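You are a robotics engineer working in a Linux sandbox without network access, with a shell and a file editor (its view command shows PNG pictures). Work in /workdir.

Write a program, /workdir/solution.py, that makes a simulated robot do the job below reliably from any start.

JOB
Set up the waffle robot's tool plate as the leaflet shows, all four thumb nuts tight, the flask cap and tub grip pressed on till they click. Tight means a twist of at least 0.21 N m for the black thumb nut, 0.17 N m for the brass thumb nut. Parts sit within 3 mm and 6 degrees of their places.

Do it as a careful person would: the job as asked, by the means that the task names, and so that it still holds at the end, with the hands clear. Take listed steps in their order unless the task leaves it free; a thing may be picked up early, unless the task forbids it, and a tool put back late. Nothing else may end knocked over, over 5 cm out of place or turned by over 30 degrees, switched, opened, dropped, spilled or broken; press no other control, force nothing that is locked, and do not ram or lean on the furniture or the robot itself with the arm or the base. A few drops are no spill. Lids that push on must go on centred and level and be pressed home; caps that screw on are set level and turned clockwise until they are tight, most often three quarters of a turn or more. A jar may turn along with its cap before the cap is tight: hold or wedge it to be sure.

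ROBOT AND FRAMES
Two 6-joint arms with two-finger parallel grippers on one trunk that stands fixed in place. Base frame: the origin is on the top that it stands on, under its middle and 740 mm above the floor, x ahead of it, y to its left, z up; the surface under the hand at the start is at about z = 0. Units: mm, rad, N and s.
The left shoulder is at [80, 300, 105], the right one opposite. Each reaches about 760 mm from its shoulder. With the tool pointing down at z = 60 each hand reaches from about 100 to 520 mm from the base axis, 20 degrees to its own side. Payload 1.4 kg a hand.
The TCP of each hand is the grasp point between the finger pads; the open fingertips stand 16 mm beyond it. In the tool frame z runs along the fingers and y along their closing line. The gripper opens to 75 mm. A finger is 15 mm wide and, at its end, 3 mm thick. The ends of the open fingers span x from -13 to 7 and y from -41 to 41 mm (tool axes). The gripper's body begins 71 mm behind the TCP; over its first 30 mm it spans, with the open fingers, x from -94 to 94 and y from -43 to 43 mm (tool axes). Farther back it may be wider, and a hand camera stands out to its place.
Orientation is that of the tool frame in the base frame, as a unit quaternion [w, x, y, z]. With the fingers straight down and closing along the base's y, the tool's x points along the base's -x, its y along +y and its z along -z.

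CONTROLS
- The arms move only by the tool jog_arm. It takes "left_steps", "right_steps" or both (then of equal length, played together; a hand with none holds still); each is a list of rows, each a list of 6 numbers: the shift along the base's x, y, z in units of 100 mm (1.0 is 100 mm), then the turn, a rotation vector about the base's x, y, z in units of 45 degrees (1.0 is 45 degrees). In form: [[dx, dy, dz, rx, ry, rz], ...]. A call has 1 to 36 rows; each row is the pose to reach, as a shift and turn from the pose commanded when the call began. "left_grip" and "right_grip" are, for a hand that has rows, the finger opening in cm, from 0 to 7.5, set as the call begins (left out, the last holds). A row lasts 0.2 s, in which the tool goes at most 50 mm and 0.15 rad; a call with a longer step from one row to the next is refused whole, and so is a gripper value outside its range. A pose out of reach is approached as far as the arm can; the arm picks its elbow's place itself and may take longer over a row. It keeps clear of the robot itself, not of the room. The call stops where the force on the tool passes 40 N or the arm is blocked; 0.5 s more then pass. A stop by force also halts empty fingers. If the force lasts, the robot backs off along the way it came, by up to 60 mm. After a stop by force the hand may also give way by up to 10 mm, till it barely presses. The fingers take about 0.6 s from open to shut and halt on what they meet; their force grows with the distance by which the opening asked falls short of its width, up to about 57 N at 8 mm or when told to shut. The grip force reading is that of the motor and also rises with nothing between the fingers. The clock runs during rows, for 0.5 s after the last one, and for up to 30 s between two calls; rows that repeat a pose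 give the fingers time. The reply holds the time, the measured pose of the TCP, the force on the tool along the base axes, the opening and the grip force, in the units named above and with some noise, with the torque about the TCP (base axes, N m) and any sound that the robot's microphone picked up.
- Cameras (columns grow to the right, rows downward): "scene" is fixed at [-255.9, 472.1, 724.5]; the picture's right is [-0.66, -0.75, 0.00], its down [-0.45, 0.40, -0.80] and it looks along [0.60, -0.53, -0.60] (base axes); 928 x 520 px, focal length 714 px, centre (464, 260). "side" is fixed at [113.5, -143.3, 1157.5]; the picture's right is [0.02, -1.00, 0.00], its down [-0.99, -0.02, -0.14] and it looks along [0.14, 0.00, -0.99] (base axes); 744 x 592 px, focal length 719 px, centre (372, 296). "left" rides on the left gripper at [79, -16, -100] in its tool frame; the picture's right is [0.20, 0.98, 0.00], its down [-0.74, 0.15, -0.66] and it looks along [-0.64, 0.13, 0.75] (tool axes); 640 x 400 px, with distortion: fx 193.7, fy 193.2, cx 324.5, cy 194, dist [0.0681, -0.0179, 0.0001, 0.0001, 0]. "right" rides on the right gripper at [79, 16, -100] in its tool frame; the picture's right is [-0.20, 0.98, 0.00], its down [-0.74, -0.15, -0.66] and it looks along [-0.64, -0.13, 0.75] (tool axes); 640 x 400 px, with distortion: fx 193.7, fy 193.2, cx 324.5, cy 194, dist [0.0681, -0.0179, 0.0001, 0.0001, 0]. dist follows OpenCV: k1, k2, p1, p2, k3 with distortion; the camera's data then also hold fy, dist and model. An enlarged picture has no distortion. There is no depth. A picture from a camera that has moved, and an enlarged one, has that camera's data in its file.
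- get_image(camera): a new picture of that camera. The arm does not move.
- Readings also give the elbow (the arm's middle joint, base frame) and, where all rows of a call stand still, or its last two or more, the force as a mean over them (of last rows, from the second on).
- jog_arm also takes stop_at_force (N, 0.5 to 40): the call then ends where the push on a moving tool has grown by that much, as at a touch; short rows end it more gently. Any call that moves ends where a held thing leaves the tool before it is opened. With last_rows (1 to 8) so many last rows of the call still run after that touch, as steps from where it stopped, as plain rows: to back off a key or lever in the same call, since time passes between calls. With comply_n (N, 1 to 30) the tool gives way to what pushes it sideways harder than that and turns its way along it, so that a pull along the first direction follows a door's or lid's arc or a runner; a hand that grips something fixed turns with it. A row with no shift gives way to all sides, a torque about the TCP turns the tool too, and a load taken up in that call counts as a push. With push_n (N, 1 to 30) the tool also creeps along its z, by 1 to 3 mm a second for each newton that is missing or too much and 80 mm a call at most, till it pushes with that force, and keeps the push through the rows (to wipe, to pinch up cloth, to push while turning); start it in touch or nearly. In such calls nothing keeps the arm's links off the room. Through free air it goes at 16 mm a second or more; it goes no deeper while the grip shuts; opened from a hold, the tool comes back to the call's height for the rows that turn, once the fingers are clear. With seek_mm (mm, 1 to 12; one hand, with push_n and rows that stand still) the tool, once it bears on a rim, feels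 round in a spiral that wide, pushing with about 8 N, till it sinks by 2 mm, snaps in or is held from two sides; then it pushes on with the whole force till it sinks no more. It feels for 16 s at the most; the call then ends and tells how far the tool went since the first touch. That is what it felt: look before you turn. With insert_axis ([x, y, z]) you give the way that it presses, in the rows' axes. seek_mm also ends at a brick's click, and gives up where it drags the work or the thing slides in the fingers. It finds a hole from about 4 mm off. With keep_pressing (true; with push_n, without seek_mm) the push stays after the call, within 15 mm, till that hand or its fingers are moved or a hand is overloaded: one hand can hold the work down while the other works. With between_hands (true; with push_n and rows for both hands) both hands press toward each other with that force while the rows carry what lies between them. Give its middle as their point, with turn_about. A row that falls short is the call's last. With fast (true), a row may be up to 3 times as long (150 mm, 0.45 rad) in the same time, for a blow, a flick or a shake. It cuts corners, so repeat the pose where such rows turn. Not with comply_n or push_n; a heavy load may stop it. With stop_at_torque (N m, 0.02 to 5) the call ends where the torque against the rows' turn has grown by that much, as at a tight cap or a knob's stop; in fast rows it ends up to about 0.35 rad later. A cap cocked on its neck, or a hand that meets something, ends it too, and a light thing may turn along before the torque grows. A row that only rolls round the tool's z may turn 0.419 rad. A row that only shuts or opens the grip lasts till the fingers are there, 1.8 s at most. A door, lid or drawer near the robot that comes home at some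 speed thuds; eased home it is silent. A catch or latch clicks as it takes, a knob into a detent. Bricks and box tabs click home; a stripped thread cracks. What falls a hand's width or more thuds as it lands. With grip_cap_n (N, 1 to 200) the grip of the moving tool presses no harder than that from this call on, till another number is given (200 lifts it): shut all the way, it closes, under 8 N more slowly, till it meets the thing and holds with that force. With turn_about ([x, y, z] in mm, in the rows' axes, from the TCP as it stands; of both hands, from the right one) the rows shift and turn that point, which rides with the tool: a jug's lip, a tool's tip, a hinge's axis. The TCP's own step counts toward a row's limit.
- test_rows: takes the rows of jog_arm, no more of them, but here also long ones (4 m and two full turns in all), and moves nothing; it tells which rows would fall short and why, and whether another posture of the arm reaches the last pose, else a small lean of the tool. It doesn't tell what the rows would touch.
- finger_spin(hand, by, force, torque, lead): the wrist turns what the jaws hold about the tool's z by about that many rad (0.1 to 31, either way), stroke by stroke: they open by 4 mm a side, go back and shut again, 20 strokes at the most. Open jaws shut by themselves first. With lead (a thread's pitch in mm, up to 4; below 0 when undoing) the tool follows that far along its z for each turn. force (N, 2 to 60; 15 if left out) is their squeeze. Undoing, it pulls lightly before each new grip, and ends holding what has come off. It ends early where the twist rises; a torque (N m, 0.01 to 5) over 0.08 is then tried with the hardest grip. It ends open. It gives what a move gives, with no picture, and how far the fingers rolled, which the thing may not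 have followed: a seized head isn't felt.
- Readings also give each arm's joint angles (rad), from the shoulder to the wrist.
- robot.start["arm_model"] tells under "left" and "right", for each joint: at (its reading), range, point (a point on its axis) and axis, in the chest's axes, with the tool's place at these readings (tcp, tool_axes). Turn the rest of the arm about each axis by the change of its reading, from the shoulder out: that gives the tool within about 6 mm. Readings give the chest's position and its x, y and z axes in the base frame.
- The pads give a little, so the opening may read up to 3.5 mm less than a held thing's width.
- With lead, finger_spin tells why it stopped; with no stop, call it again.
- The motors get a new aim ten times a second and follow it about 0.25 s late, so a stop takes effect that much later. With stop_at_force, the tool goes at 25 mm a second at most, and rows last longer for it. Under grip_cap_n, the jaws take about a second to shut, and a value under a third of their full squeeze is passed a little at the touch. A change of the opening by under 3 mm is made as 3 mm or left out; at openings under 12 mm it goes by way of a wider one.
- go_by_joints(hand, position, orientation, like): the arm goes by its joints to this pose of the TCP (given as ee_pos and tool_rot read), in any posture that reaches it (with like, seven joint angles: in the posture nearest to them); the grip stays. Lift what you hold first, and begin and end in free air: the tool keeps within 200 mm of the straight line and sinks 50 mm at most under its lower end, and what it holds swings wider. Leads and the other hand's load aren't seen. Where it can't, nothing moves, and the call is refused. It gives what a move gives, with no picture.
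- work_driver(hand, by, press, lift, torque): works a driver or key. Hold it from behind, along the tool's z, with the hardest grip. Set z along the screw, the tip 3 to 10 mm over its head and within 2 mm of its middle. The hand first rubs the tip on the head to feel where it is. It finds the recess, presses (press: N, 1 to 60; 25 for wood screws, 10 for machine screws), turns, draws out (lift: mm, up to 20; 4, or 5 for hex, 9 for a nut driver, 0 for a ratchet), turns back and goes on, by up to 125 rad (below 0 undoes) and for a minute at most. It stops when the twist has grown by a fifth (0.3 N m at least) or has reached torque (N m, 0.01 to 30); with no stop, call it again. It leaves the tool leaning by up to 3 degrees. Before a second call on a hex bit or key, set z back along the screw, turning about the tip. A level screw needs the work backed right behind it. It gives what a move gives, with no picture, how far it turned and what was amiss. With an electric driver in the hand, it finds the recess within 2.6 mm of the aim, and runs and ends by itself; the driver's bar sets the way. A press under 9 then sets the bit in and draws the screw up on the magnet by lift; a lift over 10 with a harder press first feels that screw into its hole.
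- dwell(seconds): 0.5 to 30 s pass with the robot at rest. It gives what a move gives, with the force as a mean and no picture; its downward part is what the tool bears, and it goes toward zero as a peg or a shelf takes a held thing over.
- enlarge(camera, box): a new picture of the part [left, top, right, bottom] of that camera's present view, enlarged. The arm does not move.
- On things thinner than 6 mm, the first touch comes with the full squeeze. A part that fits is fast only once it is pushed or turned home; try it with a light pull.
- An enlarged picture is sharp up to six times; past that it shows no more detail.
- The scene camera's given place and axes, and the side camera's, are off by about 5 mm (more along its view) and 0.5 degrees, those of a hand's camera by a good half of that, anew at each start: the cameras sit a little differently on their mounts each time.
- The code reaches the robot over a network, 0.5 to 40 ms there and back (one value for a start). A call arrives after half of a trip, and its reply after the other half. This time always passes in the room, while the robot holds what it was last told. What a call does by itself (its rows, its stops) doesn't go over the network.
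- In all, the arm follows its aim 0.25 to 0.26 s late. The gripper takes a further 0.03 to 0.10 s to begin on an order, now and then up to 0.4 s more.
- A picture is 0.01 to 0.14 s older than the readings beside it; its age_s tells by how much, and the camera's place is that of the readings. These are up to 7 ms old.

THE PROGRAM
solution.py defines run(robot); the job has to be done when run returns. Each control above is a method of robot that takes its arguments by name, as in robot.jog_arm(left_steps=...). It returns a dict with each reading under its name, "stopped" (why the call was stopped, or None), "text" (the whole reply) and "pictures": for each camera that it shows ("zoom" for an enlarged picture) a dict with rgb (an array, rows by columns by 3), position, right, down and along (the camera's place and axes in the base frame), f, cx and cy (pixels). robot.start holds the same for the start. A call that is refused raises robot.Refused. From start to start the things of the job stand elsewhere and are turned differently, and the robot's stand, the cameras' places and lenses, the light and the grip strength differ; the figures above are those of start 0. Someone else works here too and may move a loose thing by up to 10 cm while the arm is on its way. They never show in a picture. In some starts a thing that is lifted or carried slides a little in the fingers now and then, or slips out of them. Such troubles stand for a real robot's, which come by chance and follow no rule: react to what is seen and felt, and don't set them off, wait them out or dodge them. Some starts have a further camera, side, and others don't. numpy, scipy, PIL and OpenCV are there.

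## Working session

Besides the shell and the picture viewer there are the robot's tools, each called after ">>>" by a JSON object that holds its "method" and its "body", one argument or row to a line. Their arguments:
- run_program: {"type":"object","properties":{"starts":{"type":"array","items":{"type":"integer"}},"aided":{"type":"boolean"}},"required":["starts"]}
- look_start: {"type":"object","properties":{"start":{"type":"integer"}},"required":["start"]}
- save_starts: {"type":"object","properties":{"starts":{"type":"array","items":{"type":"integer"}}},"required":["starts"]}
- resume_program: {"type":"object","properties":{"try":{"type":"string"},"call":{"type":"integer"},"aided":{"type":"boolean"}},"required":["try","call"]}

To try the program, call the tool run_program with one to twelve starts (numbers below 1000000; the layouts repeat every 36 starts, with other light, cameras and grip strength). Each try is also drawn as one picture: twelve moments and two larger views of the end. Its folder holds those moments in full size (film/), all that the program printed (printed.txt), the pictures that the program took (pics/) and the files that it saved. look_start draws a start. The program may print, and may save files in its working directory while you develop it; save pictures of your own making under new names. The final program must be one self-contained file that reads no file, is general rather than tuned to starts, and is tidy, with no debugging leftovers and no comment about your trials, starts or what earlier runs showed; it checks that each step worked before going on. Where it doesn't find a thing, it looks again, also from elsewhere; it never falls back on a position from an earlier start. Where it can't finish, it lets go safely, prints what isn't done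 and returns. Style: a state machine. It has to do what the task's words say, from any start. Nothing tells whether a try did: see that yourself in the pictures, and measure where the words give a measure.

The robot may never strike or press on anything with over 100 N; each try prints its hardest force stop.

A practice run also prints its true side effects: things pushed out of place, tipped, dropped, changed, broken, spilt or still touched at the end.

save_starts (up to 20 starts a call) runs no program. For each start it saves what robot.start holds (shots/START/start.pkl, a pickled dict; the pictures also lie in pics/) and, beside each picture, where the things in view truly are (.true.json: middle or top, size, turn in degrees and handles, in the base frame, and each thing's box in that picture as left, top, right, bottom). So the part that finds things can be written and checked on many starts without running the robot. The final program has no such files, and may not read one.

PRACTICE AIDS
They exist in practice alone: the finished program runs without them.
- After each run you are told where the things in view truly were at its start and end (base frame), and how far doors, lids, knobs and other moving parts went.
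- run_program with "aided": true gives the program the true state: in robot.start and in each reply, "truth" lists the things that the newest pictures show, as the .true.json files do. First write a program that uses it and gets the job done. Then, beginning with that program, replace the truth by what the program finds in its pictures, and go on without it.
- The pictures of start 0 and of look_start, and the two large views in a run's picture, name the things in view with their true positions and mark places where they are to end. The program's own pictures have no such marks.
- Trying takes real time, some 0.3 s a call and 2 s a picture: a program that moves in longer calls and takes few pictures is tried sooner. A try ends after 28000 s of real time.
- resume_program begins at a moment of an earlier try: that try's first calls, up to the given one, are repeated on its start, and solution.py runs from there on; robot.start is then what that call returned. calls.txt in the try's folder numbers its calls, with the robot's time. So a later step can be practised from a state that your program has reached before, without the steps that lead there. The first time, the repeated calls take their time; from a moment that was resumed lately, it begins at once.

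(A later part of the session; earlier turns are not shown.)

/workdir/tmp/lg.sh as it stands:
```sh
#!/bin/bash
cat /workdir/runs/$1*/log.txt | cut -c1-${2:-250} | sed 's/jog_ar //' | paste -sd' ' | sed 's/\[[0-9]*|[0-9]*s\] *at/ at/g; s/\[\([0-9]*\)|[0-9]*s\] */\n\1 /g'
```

```bash
cd /workdir; cat src/c_shapes.py | sed -n 1,350p
```

```text
from b_kinematics import *

# ------------------------------------------------------------------------------------ shapes

CORNERS = ((1, 1), (1, -1), (-1, 1), (-1, -1))


def rounded_outline(width, length, radius, spacing):
    """Points and outward normals round a rectangle with rounded corners."""
    points, normals = [], []
    for quarter in range(4):
        normal = rot(Z * quarter * np.pi / 2) @ X
        tangent = np.cross(Z, normal)
        out, run = ((width / 2, length / 2 - radius), (length / 2, width / 2 - radius))[quarter % 2]
        for place in midpoints(max(2, round(2 * run / spacing)) if run > 0 else 0):
            points.append(normal * out + tangent * run * (2 * place - 1))
            normals.append(normal)
        for place in midpoints(max(round(radius * np.pi / 2 / spacing), 0 if run > 0 else 3)):
            normals.append(rot(Z * place * np.pi / 2) @ normal)
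            points.append(normal * (out - radius) + tangent * run + radius * normals[-1])
    return np.array(points), np.array(normals)


def midpoints(count):
    return (np.arange(count) + 0.5) / max(count, 1)


class Shape:
    """A thing in its own frame: the edges that it shows and the convex solids that it fills."""

    def __init__(self, spacing=2.0):
        self.spacing = spacing
        self.creases = np.zeros((0, 13))  # point, tangent, both faces' normals, needs both faces
        self.flanks = np.zeros((0, 8))  # centre, radius, slope, quadrant, lies along y
        self.balls, self.solids = [], []
        self.planes = np.zeros((0, 16, 4))
        self.middle, self.radius = np.zeros(3), 0.0

    def ring(self, x, y, width, length, radius, z, kind, keep=None):
        """A level outline. Its kind tells from where it can be seen."""
        points, normals = rounded_outline(width, length, radius, self.spacing)
        points += (x, y, z)
        wall, face, hollow = {'top': (1, 1, 0), 'foot': (1, -1, 0), 'rim': (-1, 1, 0),
                              'mouth': (-1, -1, 0), 'floor': (-1, 1, 1), 'mark': (0, 1, 0),
                              'clear': (0, 0, 0)}[kind]
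        ones = np.ones((len(points), 1))
        rows = np.c_[points, np.cross(Z, normals), normals * wall, ones * Z * face, ones * hollow]
        self.creases = np.r_[self.creases, rows[keep(*points.T[:2])] if keep else rows]

    def line(self, start, end):
        places = midpoints(max(2, round(norm(np.subtract(end, start)) / self.spacing)))[:, None]
        along = np.subtract(end, start, dtype=float)
        rows = np.c_[start + places * along, places * 0 + unit(along), np.zeros((len(places), 7))]
        self.creases = np.r_[self.creases, rows]

    def flank(self, x, y, radii, heights, quadrant=(0, 0), lying=False):
        """A round wall, which shows an edge wherever the sight grazes it."""
        (r0, r1), (z0, z1) = radii, heights
        rows = [(x, y, z0 + (z1 - z0) * t, r0 + (r1 - r0) * t, (r1 - r0) / (z1 - z0), *quadrant,
                 lying) for t in midpoints(max(2, round((z1 - z0) / self.spacing)))]
        self.flanks = np.r_[self.flanks, rows]

    def hull(self, corners):
        hull = ConvexHull(corners)
        planes = np.unique(hull.equations.round(4), axis=0)
        rows = max(len(planes), self.planes.shape[1])
        padded = [np.resize(each, (rows, 4)) for each in (*self.planes, planes)]
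        self.planes = np.array(padded)
        self.solids.append(hull.points[hull.vertices])
        corners = np.vstack(self.solids)
        self.middle = (corners.min(0) + corners.max(0)) / 2
        self.radius = norm(corners - self.middle).max()

    def solid(self, x, y, width, length, z0, z1, radius=0.0):
        angles = np.array([0, 30, 60, 90]) * DEG if radius > 3 else np.array([0, 90]) * DEG
        self.hull([(x + i * (width / 2 - radius * (1 - np.cos(a))),
                    y + j * (length / 2 - radius * (1 - np.sin(a))), z)
                   for i, j in CORNERS for a in angles for z in (z0, z1)])

    def block(self, x, y, width, length, z0, z1, radius=0.5, rings=('top', 'foot'), keep=None,
              corners=CORNERS, solid=True):
        for kind in rings:
            self.ring(x, y, width, length, radius, z1 if kind == 'top' else z0, kind, keep)
        for i, j in corners:
            self.flank(x + i * (width / 2 - radius), y + j * (length / 2 - radius),
                       (radius, radius), (z0, z1), (i, j))
        if solid:
            self.solid(x, y, width, length, z0, z1, radius)

    def disc(self, x, y, diameter, z, kind):
        self.ring(x, y, diameter, diameter, diameter / 2, z, kind)

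    def rod(self, x, y, diameter, z0, z1, rings=('top', 'foot')):
        self.block(x, y, diameter, diameter, z0, z1, diameter / 2, rings, corners=())
        self.flank(x, y, (diameter / 2, diameter / 2), (z0, z1))

    def pin(self, x, y, diameter, z0, z1, chamfer):
        tip = diameter - 2 * chamfer
        self.rod(x, y, diameter, z0, z1 - chamfer, rings=('foot',))
        self.block(x, y, tip, tip, z0, z1, tip / 2, rings=('top',), corners=())

    def tray(self, width, length, height, wall, floor):
        self.block(0, 0, width, length, 0, height, 4, solid=False)
        self.ring(0, 0, width - 2 * wall, length - 2 * wall, 0.3, height, 'rim')
        self.ring(0, 0, width - 2 * wall, length - 2 * wall, 0.3, floor, 'floor')
        self.walls(0, width, length, height, wall, floor)

    def walls(self, y, width, length, height, wall, floor):
        self.solid(0, y, width, length, 0, floor, 4)
        for side in (1, -1):
            self.solid(side * (width - wall) / 2, y, wall, length - 5, 0, height)
            self.solid(0, y + side * (length - wall) / 2, width - 5, wall, 0, height)

    def edges(self, eye):
        """The points and tangents of the edges that an eye sees."""
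        creases = self.creases
        sight = unit(eye - creases[:, :3])
        facing = np.c_[(sight * creases[:, 6:9]).sum(1), (sight * creases[:, 9:12]).sum(1)]
        shown = np.where(creases[:, 12] > 0, facing.min(1) > 0.08,
                         (facing.max(1) > 0.05) | ~creases[:, 6:12].any(1))
        found = [creases[shown, :6], *self._grazed_flanks(eye)]
        for height, radius, low, high in self.balls:
            sight = eye - height * Z
            near = radius / norm(sight)
            first = unit(np.cross(sight, (0.01, 0.02, 1)))
            angles = 2 * np.pi * midpoints(64)[:, None]
            out = first * np.cos(angles) + np.cross(unit(sight), first) * np.sin(angles)
            points = height * Z + radius * (unit(sight) * near + out * np.sqrt(1 - near ** 2))
            rows = np.c_[points, np.cross(unit(sight), out)]
            found.append(rows[(points[:, 2] > low) & (points[:, 2] < high)])
        found = np.vstack(found)
        found = found[~self.hides(found[:, :3], eye, -0.3)]
        return found[:, :3], found[:, 3:]

    def _grazed_flanks(self, eye):
        flanks = self.flanks
        lying = flanks[:, 7:] > 0
        sight = np.where(lying, eye[[0, 2, 1]], eye) - flanks[:, :3]
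        cosine = (flanks[:, 3] + flanks[:, 4] * sight[:, 2]) / (norm(sight[:, :2]) + 1e-6)
        for side in (1, -1):
            angle = np.arctan2(sight[:, 1], sight[:, 0]) + side * np.arccos(np.clip(cosine, -1, 1))
            out = np.c_[np.cos(angle), np.sin(angle), 0 * angle]
            rows = np.c_[flanks[:, :3] + out * flanks[:, 3:4], unit(out * flanks[:, 4:5] + Z)]
            rows = np.where(lying, rows[:, [0, 2, 1, 3, 5, 4]], rows)
            yield rows[(abs(cosine) < 0.97) & (out[:, :2] * flanks[:, 5:7] >= 0).all(1)]

    def hides(self, points, eye, grow):
        """Which sight lines from the points to the eye pass through the grown solids."""
        hidden = np.zeros(len(points), bool)
        sight = eye - points
        nearest = np.clip(((self.middle - points) * sight).sum(1) / (sight * sight).sum(1), 0, 1)
        near = norm(points + sight * nearest[:, None] - self.middle) < self.radius + 3
        if near.any() and self.solids:
            planes = self.planes.reshape(-1, 4)
            depth = grow - planes[:, 3] - points[near] @ planes[:, :3].T
            rate = sight[near] @ planes[:, :3].T
            rate[abs(rate) < 1e-9] = 1e-9
            crossing, size = depth / rate, (-1, *self.planes.shape[:2])
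            enters = np.where(rate < 0, crossing, 0).reshape(size).max(2)
            leaves = np.where(rate > 0, crossing, 1).reshape(size).min(2)
            hidden[near] = (np.maximum(enters, 0) < np.minimum(leaves, 1)).any(1)
        return hidden


# Each part's origin is the middle of its main body's underside, as it sits on the plate. The
# plate's x runs to the right and its y away from the robot.

PLATE_TOP, STUD_Y, STUD_TOP, PIN_GAP = 12.0, -78.0, 34.0, 26.0
STUD_X = {'dock': -125.0, 'holder': -35.0, 'cradle': 50.0}
HOLE_Y = {'dock': -67.0, 'holder': -69.0, 'cradle': -105.0}
TUBE, PULL_PINS = (130.0, 45.0), (130.0, -55.0)


def plate_shape():
    shape = Shape(5.0)
    shape.block(0, 0, 350, 200, 0, PLATE_TOP, 7)
    shape.spacing = 2.0
    for x in STUD_X.values():
        shape.pin(x, STUD_Y, 8, PLATE_TOP, STUD_TOP, 1.5)
        shape.pin(x, STUD_Y + PIN_GAP, 8, PLATE_TOP, 23, 1.5)
    for side in (1, -1):
        shape.pin(PULL_PINS[0] + 13 * side, PULL_PINS[1], 8, PLATE_TOP, 26, 1.5)
    for i, j in CORNERS:
        shape.disc(165 * i, 90 * j, 4.2, PLATE_TOP, 'mark')
    shape.rod(*TUBE, 32, PLATE_TOP, 64)
    return shape


def mount_shape(kind):
    """The dock, the holder or the cradle, with its tab."""
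    shape = Shape(2.5 if kind == 'cradle' else 2.0)
    if kind == 'dock':
        shape.tray(70, 54, 12, 4, 4)
    elif kind == 'cradle':
        shape.tray(58, 130, 16, 3, 4)
    else:
        shape.block(0, 0, 58, 58, 0, 36, 4)
        shape.disc(0, 0, 51, 36, 'rim')
    root = HOLE_Y[kind] + 40
    shape.block(0, root - 25.5, 30, 59, 0, 10, 4, keep=lambda x, y: y < root - 1,
                corners=((1, -1), (-1, -1)))
    for y in (HOLE_Y[kind], HOLE_Y[kind] + PIN_GAP):
        shape.disc(0, y, 9, 10, 'rim')
    return shape


def fork_body_shape():
    shape = Shape()
    shape.block(0, 0, 60, 44, 0, 10, 2, rings=('foot',))
    shape.block(0, 0, 25, 44, 10, 16, 0.3, rings=('top',), corners=())
    for i in (1, -1):
        shape.block(27.75 * i, 0, 4.5, 44, 10, 16, 0.3, rings=('top',), corners=((i, 1), (i, -1)))
        for j in (1, -1):
            shape.block(19 * i, 20.25 * j, 15, 3.5, 10, 13, 0.1, rings=('top',), corners=(),
                        keep=lambda x, y: abs(abs(x) - 19) < 6.5)
    shape.pin(0, 0, 6, 16, 45, 1)
    return shape


def skewer_shape():
    shape = Shape()
    shape.block(0, 0, 12, 36, 0, 12)
    shape.spacing = 3.0
    shape.flank(0, 6, (1.5, 1.5), (18, 92), lying=True)
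    shape.solid(0, 62, 2.4, 88, 4.8, 7.2)
    return shape


def clamp_shape():
    shape = Shape()
    shape.block(0, 0, 60, 36, 0, 16, 2.5, rings=('top',))
    shape.ring(0, 0, 60, 36, 2.5, 0, 'foot', keep=lambda x, y: abs(abs(x) - 19) > 7)
    shape.disc(0, 0, 6.8, 16, 'rim')
    return shape


def nut_shape(diameter, collar, bore):
    shape = Shape()
    shape.rod(0, 0, diameter, 5, 16)
    shape.rod(0, 0, collar, 0, 5, rings=('foot',))
    shape.disc(0, 0, bore, 16, 'rim')
    shape.disc(0, 0, bore, 0, 'mouth')
    return shape


def cap_shape():
    shape = Shape()
    shape.rod(0, 0, 29, 0, 17.5)
    return shape


def flask_shape():
    shape = Shape()
    shape.balls.append((20, 24.2, 4, 41))
    shape.flank(0, 0, (10.5, 10.5), (46, 92))
    shape.disc(0, 0, 21, 92, 'clear')
    shape.solid(0, 0, 19, 19, 0, 91, 9.5)
    shape.hull([(r * np.cos(a), r * np.sin(a), z) for a in np.arange(8) * np.pi / 4
                for r, z in ((12, 0), (23, 14), (23, 26), (11, 41))])
    return shape


def tub_shape():
    shape = Shape(2.5)
    shape.block(0, 49, 50, 24, 0, 36, 2)
    shape.block(0, 49, 12, 12, 36, 45, 2)
    shape.block(0, -12, 50, 99, 0, 43, 5, rings=('foot',), solid=False)
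    shape.ring(0, -12, 50, 99, 5, 43, 'clear')
    shape.walls(-12, 50, 99, 43, 2.5, 2.5)
    return shape


def pull_shape():
    shape = Shape()
    shape.block(0, 0, 50, 36, 25, 31.5, 4, rings=('top',))
    shape.block(0, 0, 50, 36, 0, 19.5, 4, rings=('foot',))
    shape.block(0, 0, 52.6, 38.6, 19.5, 25, 5)
    return shape


def brush_shape():
    shape = Shape()
    shape.rod(0, 0, 30, 48, 71.5)
    shape.rod(0, 0, 22, 38, 48, rings=('foot',))
    shape.flank(0, 0, (8, 6), (0, 24))
    shape.disc(0, 0, 16, 0, 'foot')
    shape.solid(0, 0, 12, 12, 0, 38, 6)
    shape.solid(0, 0, 15.5, 15.5, 0, 3, 7.75)
    return shape


def grip_shape():
    shape = Shape()
    shape.block(0, 0, 32, 22, 0, 27, 2)
    shape.ring(0, 0, 12.5, 12.5, 0.1, 0, 'mouth')
    return shape


def stand_shape():
    shape = Shape()
    shape.block(0, 0, 46, 46, 0, 52, 4)
    shape.disc(0, 0, 24, 52, 'rim')
    return shape


def leaflet_shape(width=423.0, depth=157.0, height=260.0):
    shape = Shape(6.0)
    face = [(-width / 2, 0, 0), (width / 2, 0, 0), (width / 2, depth, height),
            (-width / 2, depth, height)]
    for start, end in zip(face, face[1:] + face[:1]):
        shape.line(start, end)
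    shape.hull(face + [(side * width / 2, 2 * depth, 0) for side in (1, -1)])
    return shape


OPEN = 75.0
TIP_IN, TIP_OUT, TIP_BACK = (5.04, 0.17, 15.6), (5.99, 2.71, 15.87), (-6.24, -0.12, 14.55)
KNUCKLE, ROOT, HEEL = (6.09, 7.56, -12.01), (6.34, 24.99, -54.31), (-40.58, 1.13, -24.8)


def finger_shape(side):
    """One finger in the tool frame, with its pad at y = 0."""
    shape = Shape()
    corners = [TIP_IN, TIP_OUT, TIP_BACK, KNUCKLE, ROOT, HEEL, (6, 0, -10), (7, 2.5, -63),
               (7, 26, -63), (-50, 1, -63), (-50, 20, -63)]
    shape.hull(np.array(corners) * (1, side, 1))
    return shape


def open_fingers_shape():
    """The outline that the open fingers show to their own camera."""
    shape = Shape(1.0)
    for side, (start, end, first, last) in itertools.product((1, -1), (
            (TIP_OUT, KNUCKLE, 0.08, 0.9), (KNUCKLE, ROOT, 0.05, 0.8), (TIP_IN, TIP_OUT, 0.2, 0.8),
            (TIP_IN, TIP_BACK, 0.25, 0.85), (TIP_BACK, HEEL, 0.08, 0.7))):
        start, end = (np.array([start, end]) + Y * OPEN / 2) * (1, side, 1)
        shape.line(start + first * (end - start), start + last * (end - start))
    shape.radius = 60.0
    return shape


def palm_shape():
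    shape = Shape()
    shape.solid(-42, 0, 104, 110, -90, -60)
    shape.solid(-44, 0, 70, 70, -200, -90, 35)
    return shape


FINGERS = {side: finger_shape(side) for side in (1, -1)}
PALM = palm_shape()
```

```bash
cd /workdir; tmp/lg.sh 023_start5 260 | awk '$1>=320 && $1<=480' | cut -c1-330
```

```text
320 view 85 left dock 0.97 plate 0.83 body 0.96 
320 CHECK [-0.5 -0.4 0.0] 0.2 
320 CHOOSE left skewer try 0 missing [] 
320 APPROACH skewer left w12 tilt 0 skew 0 at [473 184 0] -> final 
321 l 12 [173.9 218.3 -25.4]  -> [473.3 180.8 51.5] F [-8 1 -1] M [-0.02 -0.04 0.03] gap 64.5 0.1   t547  at [-1.6 0.6 0.5] 
322 l 1 [0.0 0.0 0.0] {'left_grip': 2.6} -> [473.8 181.5 52.2] F [-6 2 -2] M [-0.03 -0.06 -0.03] gap 25.5 0.0   t548 
323 view 86 left clamp 0.89 skewer 0.98 
324 l 3 [2.7 -1.5 -15.6]  -> [474.9 180.7 33.8] F [5 -1 2] M [0.03 0.05 -0.04] gap 25.5 0.1   t549  at [0.0 -0.2 -0.3] 
325 view 87 left skewer 0.98 clamp 0.87 
325 GRASP  
326 l 1 [0.5 0.6 -5.8]  -> [475.9 180.5 28.4] F [7 -2 1] M [0.02 0.04 0.00] gap 25.5 0.0   t550  at [0.6 -0.1 0.2] 
327 l 1 [-0.4 0.0 -4.1]  -> [475.7 180.7 24.9] F [7 -2 0] M [0.03 0.03 0.01] gap 25.5 0.2   t551  at [0.5 0.2 0.7] 
328 l 1 [0.0 0.0 0.0] {'grip_cap_n': 200.0, 'left_grip': 0.0} -> [475.5 181.0 24.9] F [8 -2 1] M [0.06 0.05 -0.02] gap 10.8 56.2   t552 
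329 l 2 [-0.5 0.8 9.8]  -> [475.4 181.9 33.1] F [-5 1 -2] M [0.00 -0.06 0.02] gap 10.8 56.2   t553  at [-0.1 0.8 0.2] 
330 view 88 left clamp 0.89 skewer 0.86 
330 held err [170.6 191.4 -17.9][0.6 -1.0 17.0] slide [-0.2 0.3 0.5][-0.8 -0.3 -0.0] 
330 CARRY  
331 l 18 [-174.9 -199.7 34.2]  -> [301.6 -16.8 70.5] F [-1 -0 1] M [-0.01 0.04 -0.03] gap 10.8 56.5   t557  at [0.7 -1.5 0.0] 
332 view 89 left body 0.98 dock 0.97 holder 1.00 plate 1.00 grip 1.00 skewer 0.85 
332 held err [0.7 -1.0 16.7][0.0 0.3 0.3] slide [-0.3 0.3 0.7][-1.0 -0.3 0.1] 
332 ALIGN  
333 l 2 [0.1 1.7 -6.5]  -> [301.1 -15.4 62.5] F [-4 4 -2] M [-0.01 -0.04 0.04] gap 10.8 56.2   t558  at [0.4 0.3 0.8] 
334 view 90 left body 0.96 dock 0.97 holder 1.00 plate 1.00 grip 0.99 skewer 0.86 
334 held err [0.4 0.6 8.5][0.0 -0.0 -0.0] slide [-0.3 0.3 0.8][-1.0 -0.3 0.1] 
334 INSERT [0.4 0.6 8.5][0.0 -0.0 -0.0] 
335 l 4 [-0.9 -1.0 -12.6]  -> [300.5 -16.0 53.2] F [4 -2 7] M [0.08 -0.15 -0.01] gap 10.8 55.7   t560  at [-0.0 0.2 1.1] 
335 RELEASE [-0.1 0.1 -0.9][0.0 0.0 0.2] 
336 l 1 [0.0 0.0 0.0] {'left_grip': 1.7} -> [300.4 -15.2 52.3] F [1 -0 2] M [0.05 0.03 0.01] gap 16.8 0.0   t561 
337 l 4 [-0.1 2.1 32.0]  -> [300.2 -14.4 81.8] F [0 -1 -3] M [-0.03 -0.09 0.02] gap 16.8 0.0   t562  at [-0.4 0.4 1.5] 
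338 view 91 left body 0.96 dock 0.97 plate 0.98 holder 1.00 grip 0.95 skewer 0.98 
338 CHECK [-0.3 0.0 -0.0] 0.4 
338 CHOOSE right skewer try 0 missing [] 
338 APPROACH skewer left w12 tilt -10 skew 0 at [253 276 -0] -> final 
339 l 13 [-35.6 281.3 -28.6]  -> [264.2 264.5 53.1] F [1 -2 1] M [-0.05 0.07 0.03] gap 16.8 0.0   t566  at [1.8 -1.3 0.0] 
340 l 1 [0.0 0.0 0.0] {'left_grip': 2.6} -> [264.6 265.5 53.1] F [-3 -1 -1] M [0.02 0.00 0.00] gap 25.8 0.0   t567 
341 view 92 left skewer 0.98 
342 l 3 [-3.0 2.4 -20.6]  -> [260.9 268.1 33.8] F [-2 0 2] M [0.04 0.05 0.06] gap 25.8 0.1   t568  at [-0.6 1.3 0.1] 
343 view 93 left skewer 0.98 
343 GRASP  
344 l 1 [0.5 -1.5 -6.0]  -> [261.2 266.7 28.8] F [-0 1 2] M [-0.02 0.05 0.01] gap 25.8 0.0   t569  at [-0.6 -0.0 1.1] 
345 l 1 [0.1 -0.6 -4.7]  -> [262.2 266.8 23.5] F [1 0 0] M [-0.02 0.03 -0.02] gap 25.8 0.1   t570  at [0.4 0.2 -0.2] 
346 l 1 [0.0 0.0 0.0] {'grip_cap_n': 200.0, 'left_grip': 0.0} -> [261.8 267.0 23.2] F [1 -0 3] M [-0.03 -0.02 0.00] gap 10.8 56.5   t571 
347 l 2 [0.4 0.4 10.0]  -> [262.9 266.9 31.3] F [1 -0 -3] M [0.03 -0.03 -0.01] gap 10.8 55.7   t571  at [1.0 -0.1 0.1] 
348 view 94 left skewer 0.97 
348 held err [-48.3 321.3 -18.2][-0.9 -0.5 144.2] slide [0.1 0.2 -0.4][-0.6 -0.4 0.0] 
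348 CARRY  
349 l 29 [22.6 -320.6 41.9]  -> [284.2 -53.2 74.6] F [1 1 1] M [0.01 0.06 0.00] gap 10.8 55.5   t578  at [-1.5 -1.9 0.1] 
350 view 95 left body 0.95 dock 0.96 holder 0.97 skewer 0.98 skewer 0.98 
350 held err [-1.5 -0.2 16.6][0.5 -0.1 0.7] slide [0.1 0.2 -0.3][-0.7 -0.5 -0.0] 
350 ALIGN  
351 l 2 [0.8 -0.2 -6.2]  -> [285.5 -52.2 67.4] F [1 -4 0] M [-0.01 -0.02 0.06] gap 10.8 56.0   t579  at [0.1 0.6 1.5] 
352 view 96 left body 0.98 dock 0.91 holder 1.00 skewer 0.97 skewer 0.98 
352 held err [-1.5 -0.7 9.0][-0.4 -0.1 -0.4] slide [0.0 0.2 -0.3][-0.8 -0.6 -0.1] 
353 l 1 [1.8 1.7 -2.0]  -> [287.3 -51.6 67.0] F [-3 4 -1] M [0.02 0.00 0.00] gap 10.8 56.0   t580  at [0.2 0.2 0.7] 
354 view 97 left body 0.97 dock 0.97 holder 1.00 skewer 0.97 skewer 0.97 
354 held err [-0.1 -0.0 8.7][-0.2 0.0 -0.1] slide [0.0 0.2 -0.2][-0.8 -0.6 -0.1] 
354 INSERT [-0.1 -0.0 8.7][-0.2 0.0 -0.1] 
355 l 4 [0.5 -0.4 -11.4]  -> [288.2 -52.2 59.0] F [-1 1 5] M [0.03 0.01 -0.03] gap 10.8 55.8   t582  at [0.8 -0.4 3.0] 
355 ALIGN  
356 l 1 [-0.8 -0.1 9.6]  -> [287.5 -52.4 63.1] F [2 -4 -0] M [0.00 -0.01 -0.05] gap 10.8 56.3   t583  at [0.2 -0.6 0.5] 
357 view 98 left body 0.96 dock 0.96 holder 0.96 skewer 0.97 skewer 0.97 
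357 held err [1.7 0.2 4.8][-0.3 -0.4 0.1] slide [0.0 0.2 -0.3][-0.9 -0.7 -0.1] 
358 l 1 [-1.9 -0.8 -2.2]  -> [286.3 -53.6 63.2] F [-2 5 -1] M [-0.01 -0.03 -0.04] gap 10.8 56.1   t584  at [0.5 -1.0 0.3] 
359 view 99 left body 0.96 dock 0.96 holder 0.99 skewer 0.97 skewer 0.97 
359 held err [1.0 -0.4 4.6][0.0 -0.2 0.1] slide [-0.0 0.2 -0.2][-0.9 -0.7 -0.1] 
359 INSERT [1.0 -0.4 4.6][0.0 -0.2 0.1] 
360 l 3 [-0.6 -0.9 -7.6]  -> [286.2 -53.1 57.0] F [0 -3 8] M [0.04 0.17 0.00] gap 10.8 56.1   t585  at [1.1 -0.0 0.8] 
360 RELEASE [1.2 0.1 -1.1][0.3 -0.3 0.0] 
361 l 1 [0.0 0.0 0.0] {'left_grip': 1.7} -> [286.5 -53.5 56.2] F [1 -1 3] M [0.04 0.03 -0.01] gap 16.8 0.1   t586 
362 l 4 [1.9 0.3 31.4]  -> [286.5 -53.6 84.6] F [0 -1 -2] M [-0.04 -0.03 0.01] gap 16.8 0.1   t587  at [-0.4 -0.6 0.4] 
363 gated dock 0.97 51/30 
363 gated skewer 0.94 54/30 
363 gated holder 0.99 40/30 
363 view 100 left body 0.72 dock 0.96 skewer 0.97 holder 1.00 skewer 0.99 
363 CHECK [1.9 -0.2 -0.1] 0.6 
363 CHOOSE fork clamp try 0 missing [] 
363 APPROACH clamp left w60 tilt 0 skew 0 at [452 310 -0] -> final 
364 l 21 [85.3 203.5 -29.8]  -> [372.3 150.5 54.9] F [-4 1 -2] M [0.00 -0.04 0.01] gap 16.8 0.1   t593 
365 l 21 [77.6 163.5 -10.0]  -> [449.3 312.9 46.5] F [-0 -1 1] M [0.01 0.02 -0.02] gap 16.8 0.0   t597  at [-5.2 0.9 -1.2] 
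366 l 1 [0.0 0.0 0.0] {'left_grip': 7.4} -> [449.9 313.3 46.2] F [-1 -1 0] M [0.01 -0.02 0.01] gap 73.5 0.1   t599 
367 view 101 left clamp 0.98 
368 l 3 [8.0 1.2 -16.6]  -> [456.8 313.9 30.0] F [2 0 0] M [-0.05 0.02 -0.09] gap 73.5 0.2   t600  at [1.1 0.7 -0.2] 
369 view 102 left clamp 0.99 
369 GRASP  
370 l 1 [-0.8 -2.4 -5.9]  -> [457.2 313.0 24.7] F [-1 0 3] M [0.00 0.06 0.05] gap 73.5 0.0   t601  at [1.3 1.1 0.7] 
371 l 1 [-2.2 -1.2 -0.3]  -> [455.1 311.9 23.7] F [-7 -0 -1] M [0.07 -0.01 -0.01] gap 73.5 0.1   t601  at [-0.8 -0.0 -0.3] 
372 l 1 [2.3 0.4 2.6]  -> [457.1 312.1 25.5] F [-1 1 -1] M [0.00 0.03 0.02] gap 73.5 0.1   t602  at [1.2 0.2 1.5] 
373 l 1 [-1.0 0.7 -7.2]  -> [456.1 312.8 20.3] F [-3 -0 1] M [-0.02 0.02 0.04] gap 73.5 0.0   t603  at [0.2 0.9 0.3] 
374 l 1 [0.0 0.0 0.0] {'grip_cap_n': 200.0, 'left_grip': 0.0} -> [456.2 312.5 20.0] F [2 1 3] M [0.01 0.01 0.03] gap 59.4 55.3   t604 
375 l 2 [0.5 0.6 11.4]  -> [457.1 313.1 28.2] F [3 1 -2] M [0.00 -0.03 -0.03] gap 59.4 55.8   t605  at [0.9 0.6 0.2] 
376 view 103 left clamp 0.99 
376 held err [151.4 336.2 -27.2][0.1 -0.1 104.8] slide [0.6 -0.0 -0.1][-0.1 -0.1 0.1] 
376 CARRY  
377 l 23 [-156.7 -347.8 65.1]  -> [299.6 -35.0 94.6] F [7 -8 1] M [0.03 -0.03 0.06] gap 59.4 56.1   t611  at [-1.4 -1.0 0.5] 
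378 view 104 left body 0.74 dock 0.95 holder 0.99 skewer 0.96 plate 0.99 skewer 0.99 clamp 0.96 
378 held err [-1.3 -0.4 35.5][0.5 0.4 0.3] slide [0.7 0.1 -0.1][-0.3 -0.1 -0.0] 
378 ALIGN  
379 l 1 [1.7 0.6 -7.8]  -> [301.5 -34.5 85.0] F [5 -5 0] M [0.02 0.01 0.04] gap 59.1 55.2   t612  at [0.6 0.1 -1.8] 
380 view 105 left dock 0.90 body 0.81 holder 0.99 skewer 0.98 plate 0.98 skewer 0.99 clamp 0.96 
380 held err [-0.6 -0.7 25.8][0.0 -0.1 -0.1] slide [0.7 0.1 -0.1][-0.4 -0.1 -0.1] 
380 INSERT [-0.6 -0.7 25.8][0.0 -0.1 -0.1] 
381 l 2 [0.5 0.4 -6.4]  -> [302.3 -33.9 80.3] F [-2 2 -2] M [0.04 -0.03 0.01] gap 59.1 55.5   t613  at [0.4 0.1 1.1] 
382 l 3 [-0.3 -0.5 -9.6]  -> [302.6 -34.2 71.8] F [-1 1 -0] M [0.07 -0.02 0.02] gap 59.1 55.7   t614  at [0.8 -0.0 -0.4] 
383 l 3 [0.6 0.2 -4.6]  -> [301.9 -34.1 64.7] F [3 -5 1] M [-0.01 0.07 0.03] gap 59.1 55.7   t615  at [0.2 0.2 -0.5] 
384 l 3 [-0.2 0.1 -10.7]  -> [302.6 -34.2 57.3] F [1 -3 4] M [0.05 -0.06 0.03] gap 59.1 55.6   t616  at [0.9 0.3 0.1] 
384 RELEASE [0.9 0.4 -1.8][0.2 0.2 -0.1] 
385 l 1 [0.0 0.0 0.0] {'left_grip': 6.5} -> [301.9 -34.1 56.4] F [0 -0 1] M [0.01 0.01 0.03] gap 65.1 0.1   t617 
386 l 4 [0.1 1.6 30.7]  -> [301.9 -33.8 85.8] F [-3 3 -2] M [0.01 0.00 -0.01] gap 65.1 0.0   t619  at [-0.2 -0.2 1.4] 
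387 view 106 left dock 0.98 body 0.96 plate 1.00 clamp 0.90 
387 CHECK [0.0 -0.2 -0.4] 0.2 
387 CHOOSE brass nut try 0 missing [] 
387 APPROACH brass right w24 tilt 0 skew 0 at [465 -291 0] -> final 
388 l 25 [-109.2 571.7 218.5]  -> [193.1 539.5 304.7] F [1 2 1] M [0.00 -0.04 -0.02] gap 65.1 0.0   t625  at [-4.4 1.3 0.8] 
389 r 18 [268.1 245.0 -263.0]  -> [465.8 -291.8 43.2] F [-6 -0 -1] M [0.00 -0.07 0.05] gap 32.7 0.1   t629  at [0.1 -1.5 -1.4] 
390 r 1 [0.0 0.0 0.0] {'right_grip': 3.8} -> [466.1 -292.5 43.2] F [-5 1 -0] M [-0.02 0.01 0.00] gap 37.5 0.1   t630 
391 view 107 right brass 0.95 
392 r 3 [0.1 2.7 -16.2]  -> [465.9 -288.6 27.4] F [3 -0 1] M [0.06 0.04 0.05] gap 37.5 0.1   t631  at [-0.1 0.4 0.4] 
393 view 108 right brass 0.93 
393 GRASP  
394 r 1 [-0.3 0.3 -6.3]  -> [465.7 -288.5 21.0] F [0 0 2] M [0.00 0.04 0.01] gap 37.5 0.1   t632  at [0.0 -0.1 0.1] 
395 r 1 [-0.0 0.0 -4.0]  -> [465.3 -288.4 16.8] F [1 -0 2] M [0.06 0.04 0.03] gap 37.5 0.0   t633  at [-0.4 0.0 -0.1] 
396 r 1 [0.0 0.0 0.0] {'grip_cap_n': 200.0, 'right_grip': 0.0} -> [465.7 -289.1 16.7] F [-4 0 1] M [0.02 0.04 -0.01] gap 22.8 55.8   t634 
397 r 2 [-0.2 -0.6 10.7]  -> [465.5 -290.0 25.4] F [-5 1 -1] M [0.03 -0.02 -0.03] gap 22.8 56.1   t635  at [-0.1 -0.9 0.7] 
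398 view 109 right brass 0.92 
398 held err [163.4 -266.7 -42.7][0.1 -0.5 -45.2] slide [0.4 0.2 -0.3][-0.2 0.2 0.0] 
398 CARRY  
399 r 20 [-160.1 257.5 62.9]  -> [305.3 -33.5 89.2] F [-0 1 0] M [0.02 0.03 0.01] gap 22.8 56.2   t639  at [-0.6 -1.1 -2.0] 
400 view 110 right holder 0.98 dock 1.00 clamp 0.98 body 0.99 skewer 0.93 brass 0.90 
400 held err [-1.5 -1.7 19.2][-0.1 0.2 0.4] slide [0.3 0.2 -0.3][-0.2 0.3 0.1] 
400 ALIGN  
401 r 2 [1.7 1.1 -7.5]  -> [306.4 -31.6 82.2] F [1 1 2] M [0.02 0.09 0.04] gap 22.8 56.3   t641  at [-0.1 0.3 0.3] 
402 view 111 right holder 0.95 dock 0.98 clamp 0.96 body 0.98 skewer 0.92 brass 0.92 
402 held err [0.3 -0.5 11.9][-0.4 0.2 -0.1] slide [0.3 0.1 -0.2][-0.2 0.4 0.1] 
402 INSERT [0.3 -0.5 11.9][-0.4 0.2 -0.1] 
403 r 3 [-0.9 1.3 -6.9]  -> [305.7 -30.8 76.4] F [3 2 4] M [0.04 0.02 -0.01] gap 22.8 55.7   t642  at [-0.3 0.1 2.6] 
403 RELEASE [-0.3 0.2 6.1][0.1 -0.1 -0.0] 
404 r 1 [0.0 0.0 0.0] {'right_grip': 2.9} -> [305.7 -30.8 76.6] F [0 1 0] M [0.04 -0.02 0.01] gap 28.8 0.2   t644 
405 r 4 [-0.7 -1.1 32.2]  -> [305.4 -30.9 105.4] F [0 1 -3] M [0.03 -0.02 0.02] gap 28.8 0.0   t645  at [-0.4 0.3 0.8] 
406 view 112 right dock 1.00 clamp 0.97 body 0.99 holder 0.97 skewer 0.91 brass 0.93 
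406 CHOOSE brass nut try 1 missing [] 
406 REACH_NUT [-0.0 0.1 5.6] 0.2 
407 r 34 [2.1 -2.7 -7.5]  -> [307.4 -34.9 101.5] F [1 0 2] M [-0.02 0.01 -0.04] gap 28.8 0.1   t653  at [-0.7 -1.7 1.2] 
408 r 1 [0.0 0.0 0.0] {'right_grip': 3.6} -> [307.7 -35.1 101.3] F [0 -2 1] M [0.01 -0.01 -0.05] gap 35.7 0.0   t654 
409 view 113 right clamp 0.98 brass 0.92 dock 0.84 nut 0.63 body 0.88 plate 0.94 
410 r 4 [1.7 1.4 -24.7]  -> [309.2 -33.1 76.7] F [-0 -1 2] M [-0.03 0.04 -0.04] gap 35.7 0.1   t655  at [0.8 -0.6 -0.3] 
410 RUN_DOWN [0.2 -0.2 5.1] 0.2 
411 r 12 [-2.9 3.3 -0.5] {'grip_cap_n': 26, 'stop_at_torque': 0.1, 'fast': True, 'right_grip': 0.0} -> [305.5 -29.4 74.8] F [1 0 0] M [0.03 -0.10 0.10] gap 22.8 22.2   t660  at [-0.4 1.7 -0.6] 
412 r 13 [2.7 -2.7 1.6] {'fast': True, 'right_grip': 3.6} -> [309.1 -32.1 74.8] F [1 2 1] M [-0.04 -0.02 -0.08] gap 35.7 0.0   t664  at [0.6 0.4 -1.5] 
413 view 114 right clamp 0.94 dock 0.93 nut 0.54 brass 0.95 
413 RUN_DOWN [0.3 -0.2 4.6] 0.3 
414 r 13 [-2.5 2.3 0.4] {'grip_cap_n': 26, 'stop_at_torque': 0.1, 'fast': True, 'right_grip': 0.0} -> [306.1 -30.6 75.1] F [5 4 -1] M [-0.06 -0.01 0.07] gap 22.8 26.5   t668  at [-0.5 0.7 0.0] 
415 r 12 [2.2 -2.5 0.9] {'fast': True, 'right_grip': 3.6} -> [308.0 -32.5 76.3] F [0 -1 -1] M [0.04 0.00 0.01] gap 35.7 0.1   t672  at [-0.8 -0.2 0.2] 
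416 view 115 right clamp 0.95 dock 0.91 nut 0.49 brass 0.94 
416 RUN_DOWN [0.3 -0.2 3.8] 0.4 
417 r 12 [-1.6 2.6 -1.7] {'grip_cap_n': 26, 'stop_at_torque': 0.1, 'fast': True, 'right_grip': 0.0} -> [306.0 -31.1 75.6] F [5 3 2] M [0.05 0.07 0.08] gap 23.1 27.0   t676  at [-0.4 0.1 1.2] 
418 r 12 [2.4 -2.5 0.7] {'fast': True, 'right_grip': 3.6} -> [308.7 -32.7 75.7] F [3 4 2] M [-0.02 0.05 -0.06] gap 36.0 0.0   t680  at [-0.0 -0.3 0.3] 
419 view 116 right clamp 0.92 dock 0.88 nut 0.51 brass 0.95 
419 RUN_DOWN [0.3 -0.2 3.3] 0.4 
420 r 12 [-1.9 2.9 -1.7] {'grip_cap_n': 26, 'stop_at_torque': 0.1, 'fast': True, 'right_grip': 0.0} -> [306.1 -30.6 75.1] F [3 3 4] M [-0.12 -0.09 0.08] gap 23.1 21.8   t684  at [-0.4 0.7 1.2] 
421 r 12 [2.1 -2.6 0.9] {'fast': True, 'right_grip': 3.6} -> [309.0 -32.3 75.1] F [2 4 0] M [-0.04 0.03 -0.06] gap 36.0 0.0   t688  at [0.1 0.1 0.1] 
422 view 117 right clamp 0.94 dock 0.92 nut 0.51 body 0.70 brass 0.96 
422 RUN_DOWN [0.3 -0.3 2.6] 0.5 
423 r 12 [-2.2 2.2 -1.6] {'grip_cap_n': 26, 'stop_at_torque': 0.1, 'fast': True, 'right_grip': 0.0} -> [306.1 -30.9 74.6] F [4 2 4] M [-0.01 -0.11 0.09] gap 22.5 27.8   t692  at [-0.7 0.6 1.3] 
424 r 12 [2.1 -2.3 0.8] {'fast': True, 'right_grip': 3.6} -> [309.7 -31.8 74.6] F [1 0 -0] M [-0.02 -0.01 -0.05] gap 35.7 0.1   t696  at [0.8 0.6 0.2] 
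425 view 118 right clamp 0.94 dock 0.91 nut 0.49 brass 0.95 
425 RUN_DOWN [0.3 -0.2 2.0] 0.5 
426 r 12 [-2.8 2.2 -1.8] {'grip_cap_n': 26, 'stop_at_torque': 0.1, 'fast': True, 'right_grip': 0.0} -> [305.8 -30.4 73.3] F [-3 -3 -0] M [0.06 -0.16 0.03] gap 22.5 21.5   t701  at [-1.0 0.9 0.6] 
427 r 12 [2.2 -2.6 1.0] {'fast': True, 'right_grip': 3.6} -> [308.6 -32.6 72.5] F [-0 1 0] M [-0.05 -0.06 -0.09] gap 35.7 0.1   t704  at [-0.5 -0.4 -1.3] 
428 view 119 right clamp 0.94 dock 0.91 nut 0.44 body 0.79 brass 0.94 
428 RUN_DOWN [0.3 -0.3 1.3] 0.5 
429 r 12 [-2.0 2.6 -0.4] {'grip_cap_n': 26, 'stop_at_torque': 0.1, 'fast': True, 'right_grip': 0.0} -> [306.0 -30.3 72.3] F [0 -0 -1] M [0.07 -0.07 0.06] gap 22.8 27.0   t709  at [-0.7 1.0 0.3] 
430 r 12 [2.3 -2.4 0.9] {'fast': True, 'right_grip': 3.6} -> [309.1 -32.6 74.1] F [4 5 0] M [-0.04 0.08 -0.07] gap 35.7 0.1   t712  at [0.2 -0.3 1.0] 
431 view 120 right clamp 0.95 dock 0.91 nut 0.43 brass 0.94 
431 RUN_DOWN [0.3 -0.3 0.8] 0.5 
432 r 12 [-2.6 2.7 -2.3] {'grip_cap_n': 26, 'stop_at_torque': 0.1, 'fast': True, 'right_grip': 0.0} -> [305.9 -30.3 72.9] F [-4 -4 1] M [-0.03 -0.16 0.12] gap 23.1 26.6   t717  at [-0.7 1.0 1.4] 
433 r 13 [2.4 -2.4 0.8] {'fast': True, 'right_grip': 3.6} -> [309.0 -32.6 71.9] F [2 5 2] M [-0.04 -0.01 -0.07] gap 36.0 0.1   t720  at [0.1 -0.3 -0.7] 
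434 view 121 right clamp 0.94 dock 0.92 nut 0.44 brass 0.94 
434 RUN_DOWN [0.3 -0.3 0.1] 0.6 
435 r 12 [-1.9 2.9 -1.1] {'grip_cap_n': 26, 'stop_at_torque': 0.1, 'fast': True, 'right_grip': 0.0} -> [306.0 -30.1 71.7] F [3 2 3] M [0.14 -0.08 0.12] gap 22.8 27.4   t725  at [-1.0 1.2 0.8] 
436 r 12 [1.9 -2.4 1.1] {'fast': True, 'right_grip': 3.6} -> [308.8 -31.6 72.4] F [3 3 0] M [-0.01 0.08 -0.07] gap 36.0 0.0   t729  at [-0.2 0.5 0.5] 
437 view 122 right clamp 0.90 dock 0.92 nut 0.36 brass 0.94 
437 RUN_DOWN [0.3 -0.4 -0.4] 0.6 
438 r 12 [-2.4 1.8 -1.7] {'grip_cap_n': 26, 'stop_at_torque': 0.1, 'fast': True, 'right_grip': 0.0} -> [308.5 -32.1 75.6] F [3 5 3] M [-0.02 0.03 -0.10] gap 22.5 27.7 stopped in row 5 (right hand): the torque grew by the amount asked; the com  at [2.0 -0.9 5.3] 
439 r 5 [-0.7 1.4 -3.2] {'fast': True, 'right_grip': 3.6} -> [307.7 -31.1 71.5] F [1 3 -2] M [0.01 -0.07 -0.07] gap 36.6 0.1   t734  at [-1.1 1.4 -0.3] 
440 view 123 right clamp 0.93 dock 0.90 nut 0.46 brass 0.92 
440 TIGHTEN [0.3 -0.4 -0.7] 0.6 
441 r 1 [0.0 0.0 0.0] {'grip_cap_n': 200.0, 'right_grip': 0.0} -> [307.4 -31.7 70.9] F [3 4 2] M [-0.04 0.07 -0.06] gap 22.8 56.1   t735 
442 r 2 [1.5 -3.0 -0.1]  -> [307.5 -32.4 71.4] F [-3 -3 1] M [-0.09 0.04 0.18] gap 22.8 56.4   t736  at [-1.6 0.3 -0.3] 
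443 r 2 [-0.3 0.2 0.2]  -> [307.6 -32.4 71.4] F [-1 -2 -0] M [-0.03 0.09 0.14] gap 22.8 55.9   t737  at [-1.5 0.4 -0.5] 
444 r 2 [-0.2 0.1 0.2]  -> [307.7 -32.1 71.6] F [0 1 1] M [-0.07 0.09 0.12] gap 22.8 56.2   t738  at [-1.4 0.8 -0.5] 
445 r 2 [0.1 -0.2 0.2]  -> [308.3 -32.5 71.7] F [-3 -3 -0] M [-0.09 0.02 0.25] gap 22.8 56.2   t739  at [-0.7 0.4 -0.6] 
446 r 2 [-0.0 -0.1 0.2]  -> [308.3 -32.1 71.8] F [-5 -5 -1] M [0.11 -0.06 0.36] gap 22.8 55.9   t740  at [-0.7 0.9 -0.6] 
447 r 2 [0.0 -0.1 0.2]  -> [308.3 -32.2 72.1] F [-3 -3 0] M [-0.03 0.02 0.30] gap 22.8 55.8   t741  at [-0.6 0.8 -0.5] 
448 r 2 [-0.1 0.0 0.2]  -> [308.3 -32.1 72.5] F [-3 -5 0] M [0.04 0.01 0.24] gap 22.5 55.5   t742  at [-0.6 0.9 -0.3] 
449 r 2 [-0.1 0.0 0.1]  -> [309.1 -32.7 72.7] F [-5 -7 -0] M [0.04 -0.05 0.30] gap 22.2 56.2   t743  at [0.3 0.4 -0.2] 
450 r 2 [-0.1 0.0 0.1]  -> [309.2 -32.5 72.9] F [-3 -4 0] M [-0.04 0.01 0.38] gap 22.2 55.9   t744  at [0.5 0.5 -0.2] 
451 r 2 [-0.1 0.0 0.1]  -> [309.1 -32.2 73.0] F [1 1 -1] M [-0.04 0.10 0.40] gap 22.2 56.1   t744  at [0.5 0.9 -0.2] 
452 r 1 [0.0 0.0 0.0] {'right_grip': 3.6} -> [308.2 -33.2 73.1] F [0 -1 0] M [-0.01 0.06 0.07] gap 36.3 0.2   t745 
453 r 4 [-0.1 -0.6 29.5]  -> [309.2 -33.6 101.5] F [-0 -3 -2] M [0.05 -0.03 0.01] gap 36.3 0.0   t747  at [0.8 0.1 0.4] 
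454 view 124 right dock 0.87 clamp 0.98 brass 0.93 skewer 0.72 body 0.90 plate 0.96 
454 CHECK [0.3 -0.4 -0.4] 0.6 
454 CHOOSE batter tub try 0 missing [] 
454 APPROACH tub right w50 tilt 0 skew 0 at [197 -513 0] -> final 
455 r 22 [-99.8 -472.9 -33.5]  -> [208.0 -507.0 70.3] F [-1 -1 1] M [0.01 0.06 0.01] gap 36.3 0.1   t753  at [-0.9 0.9 -0.8] 
456 r 1 [0.0 0.0 0.0] {'right_grip': 6.4} -> [207.5 -506.9 69.8] F [-1 1 1] M [0.01 0.07 0.02] gap 64.2 0.0   t754 
457 view 125 right pull 1.00 tub 0.82 
458 r 3 [1.7 -0.3 -23.6]  -> [209.5 -507.1 46.4] F [-0 -1 1] M [0.04 0.05 0.01] gap 64.2 0.1   t755  at [-0.1 0.4 -0.3] 
459 view 126 right tub 0.70 pull 0.99 
459 GRASP  
460 r 1 [0.3 0.3 -5.6]  -> [210.0 -507.2 42.1] F [-1 1 2] M [0.05 0.06 -0.01] gap 64.2 0.1   t756  at [0.4 -0.2 1.2] 
461 r 1 [-0.2 0.1 -4.7]  -> [210.9 -506.3 36.5] F [-0 0 2] M [0.05 0.03 0.00] gap 64.2 0.1   t757  at [1.3 0.8 -0.4] 
462 r 1 [0.0 0.0 0.0] {'grip_cap_n': 200.0, 'right_grip': 0.0} -> [210.1 -506.8 36.0] F [-2 2 1] M [0.00 0.07 0.00] gap 49.5 55.6   t758 
463 r 2 [0.5 0.5 9.4]  -> [211.7 -507.1 44.3] F [1 -1 -4] M [-0.05 -0.03 -0.01] gap 49.5 55.9   t759  at [1.5 -0.4 0.3] 
464 view 127 right pull 0.93 tub 0.74 
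464 held err [-142.4 -312.8 -6.9][0.4 1.8 -11.7] slide [-0.1 -0.1 -0.9][0.0 1.7 0.3] 
464 CARRY  
465 r 23 [140.8 305.2 25.7]  -> [351.7 -202.9 70.9] F [0 -1 1] M [-0.02 0.07 0.03] gap 49.5 56.1   t765  at [0.3 -0.2 -1.5] 
466 view 128 right pull 0.82 plate 0.89 holder 0.98 grip 0.68 cradle 0.87 stand 1.00 brush 1.00 tub 0.71 
466 held err [-0.3 -1.1 22.2][0.2 0.8 -0.1] slide [0.0 -0.3 -0.9][0.2 2.0 0.3] 
466 ALIGN  
467 r 2 [0.5 0.4 -6.7]  -> [351.1 -201.3 64.4] F [4 1 0] M [0.02 0.04 0.07] gap 49.5 55.8   t766  at [-0.6 0.2 1.5] 
468 view 129 right pull 0.80 plate 0.90 holder 0.99 grip 0.67 cradle 0.79 stand 1.00 brush 1.00 tub 0.75 
468 held err [-0.6 0.1 15.6][-0.3 0.0 0.3] slide [0.1 -0.2 -0.9][0.2 2.1 0.3] 
468 INSERT [-0.6 0.1 15.6][-0.3 0.0 0.3] 
469 r 4 [0.1 0.2 -9.9]  -> [346.6 -202.1 60.3] F [5 1 16] M [0.00 0.33 0.01] gap 49.5 56.0   t768  at [-5.2 -0.5 4.9] 
469 ALIGN  
470 r 1 [1.4 -0.9 8.2]  -> [350.1 -201.8 62.1] F [1 1 -1] M [0.01 0.05 0.03] gap 49.5 56.2   t769  at [-1.7 -0.1 -0.8] 
471 view 130 right pull 0.81 plate 0.89 holder 1.00 grip 0.65 cradle 0.79 stand 1.00 tub 0.67 
471 held err [-2.5 1.4 13.4][0.2 0.4 0.3] slide [0.1 -0.3 -1.0][0.2 2.1 0.2] 
472 r 1 [1.7 -1.1 0.8]  -> [352.9 -202.7 62.6] F [-3 0 -3] M [0.02 0.10 -0.01] gap 49.5 56.2   t770  at [0.6 0.3 -0.2] 
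473 view 131 right pull 0.81 plate 0.88 holder 1.00 grip 0.66 cradle 0.86 stand 1.00 brush 1.00 tub 0.67 
473 held err [0.5 0.6 14.0][-0.1 -0.1 0.0] slide [0.1 -0.3 -1.0][0.3 2.2 0.2] 
473 INSERT [0.5 0.6 14.0][-0.1 -0.1 0.0] 
474 r 3 [-1.6 0.1 -8.5]  -> [350.6 -203.1 58.4] F [2 -0 11] M [-0.23 0.60 0.02] gap 49.5 55.6   t771  at [-1.8 0.1 3.1] 
474 ALIGN  
475 r 1 [-0.5 -0.9 7.7]  -> [352.5 -203.6 61.4] F [-6 -2 -1] M [0.05 -0.03 -0.05] gap 49.5 55.4   t772  at [0.1 -0.5 -0.5] 
476 view 132 right pull 0.80 plate 0.91 holder 1.00 grip 0.60 cradle 0.77 stand 1.00 brush 1.00 tub 0.46 
476 held err [1.0 -0.6 12.9][-0.0 -0.3 -0.2] slide [0.2 -0.2 -1.1][0.2 2.2 0.2] 
476 INSERT [1.0 -0.6 12.9][-0.0 -0.3 -0.2] 
477 r 3 [-0.1 2.4 -8.4]  -> [350.9 -201.5 57.0] F [4 0 10] M [0.02 0.67 -0.01] gap 49.5 56.0   t774  at [-1.2 0.9 2.7] 
478 r 4 [0.3 -0.9 -7.6]  -> [351.8 -202.1 51.9] F [3 0 14] M [-0.11 0.25 -0.04] gap 49.5 55.4   t775  at [-0.3 0.2 5.2] 
478 ALIGN  
479 r 1 [-0.6 -0.4 11.3]  -> [352.7 -201.6 55.6] F [-2 -1 -3] M [0.06 0.02 -0.03] gap 49.5 55.7   t776  at [0.8 1.0 0.2] 
480 view 133 right pull 0.80 plate 0.89 holder 1.00 grip 0.65 cradle 0.64 stand 1.00 tub 0.57 
480 held err [-0.9 -2.2 7.0][-1.4 4.3 1.1] slide [2.6 -2.8 -1.1][1.6 6.6 -0.9] 
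```

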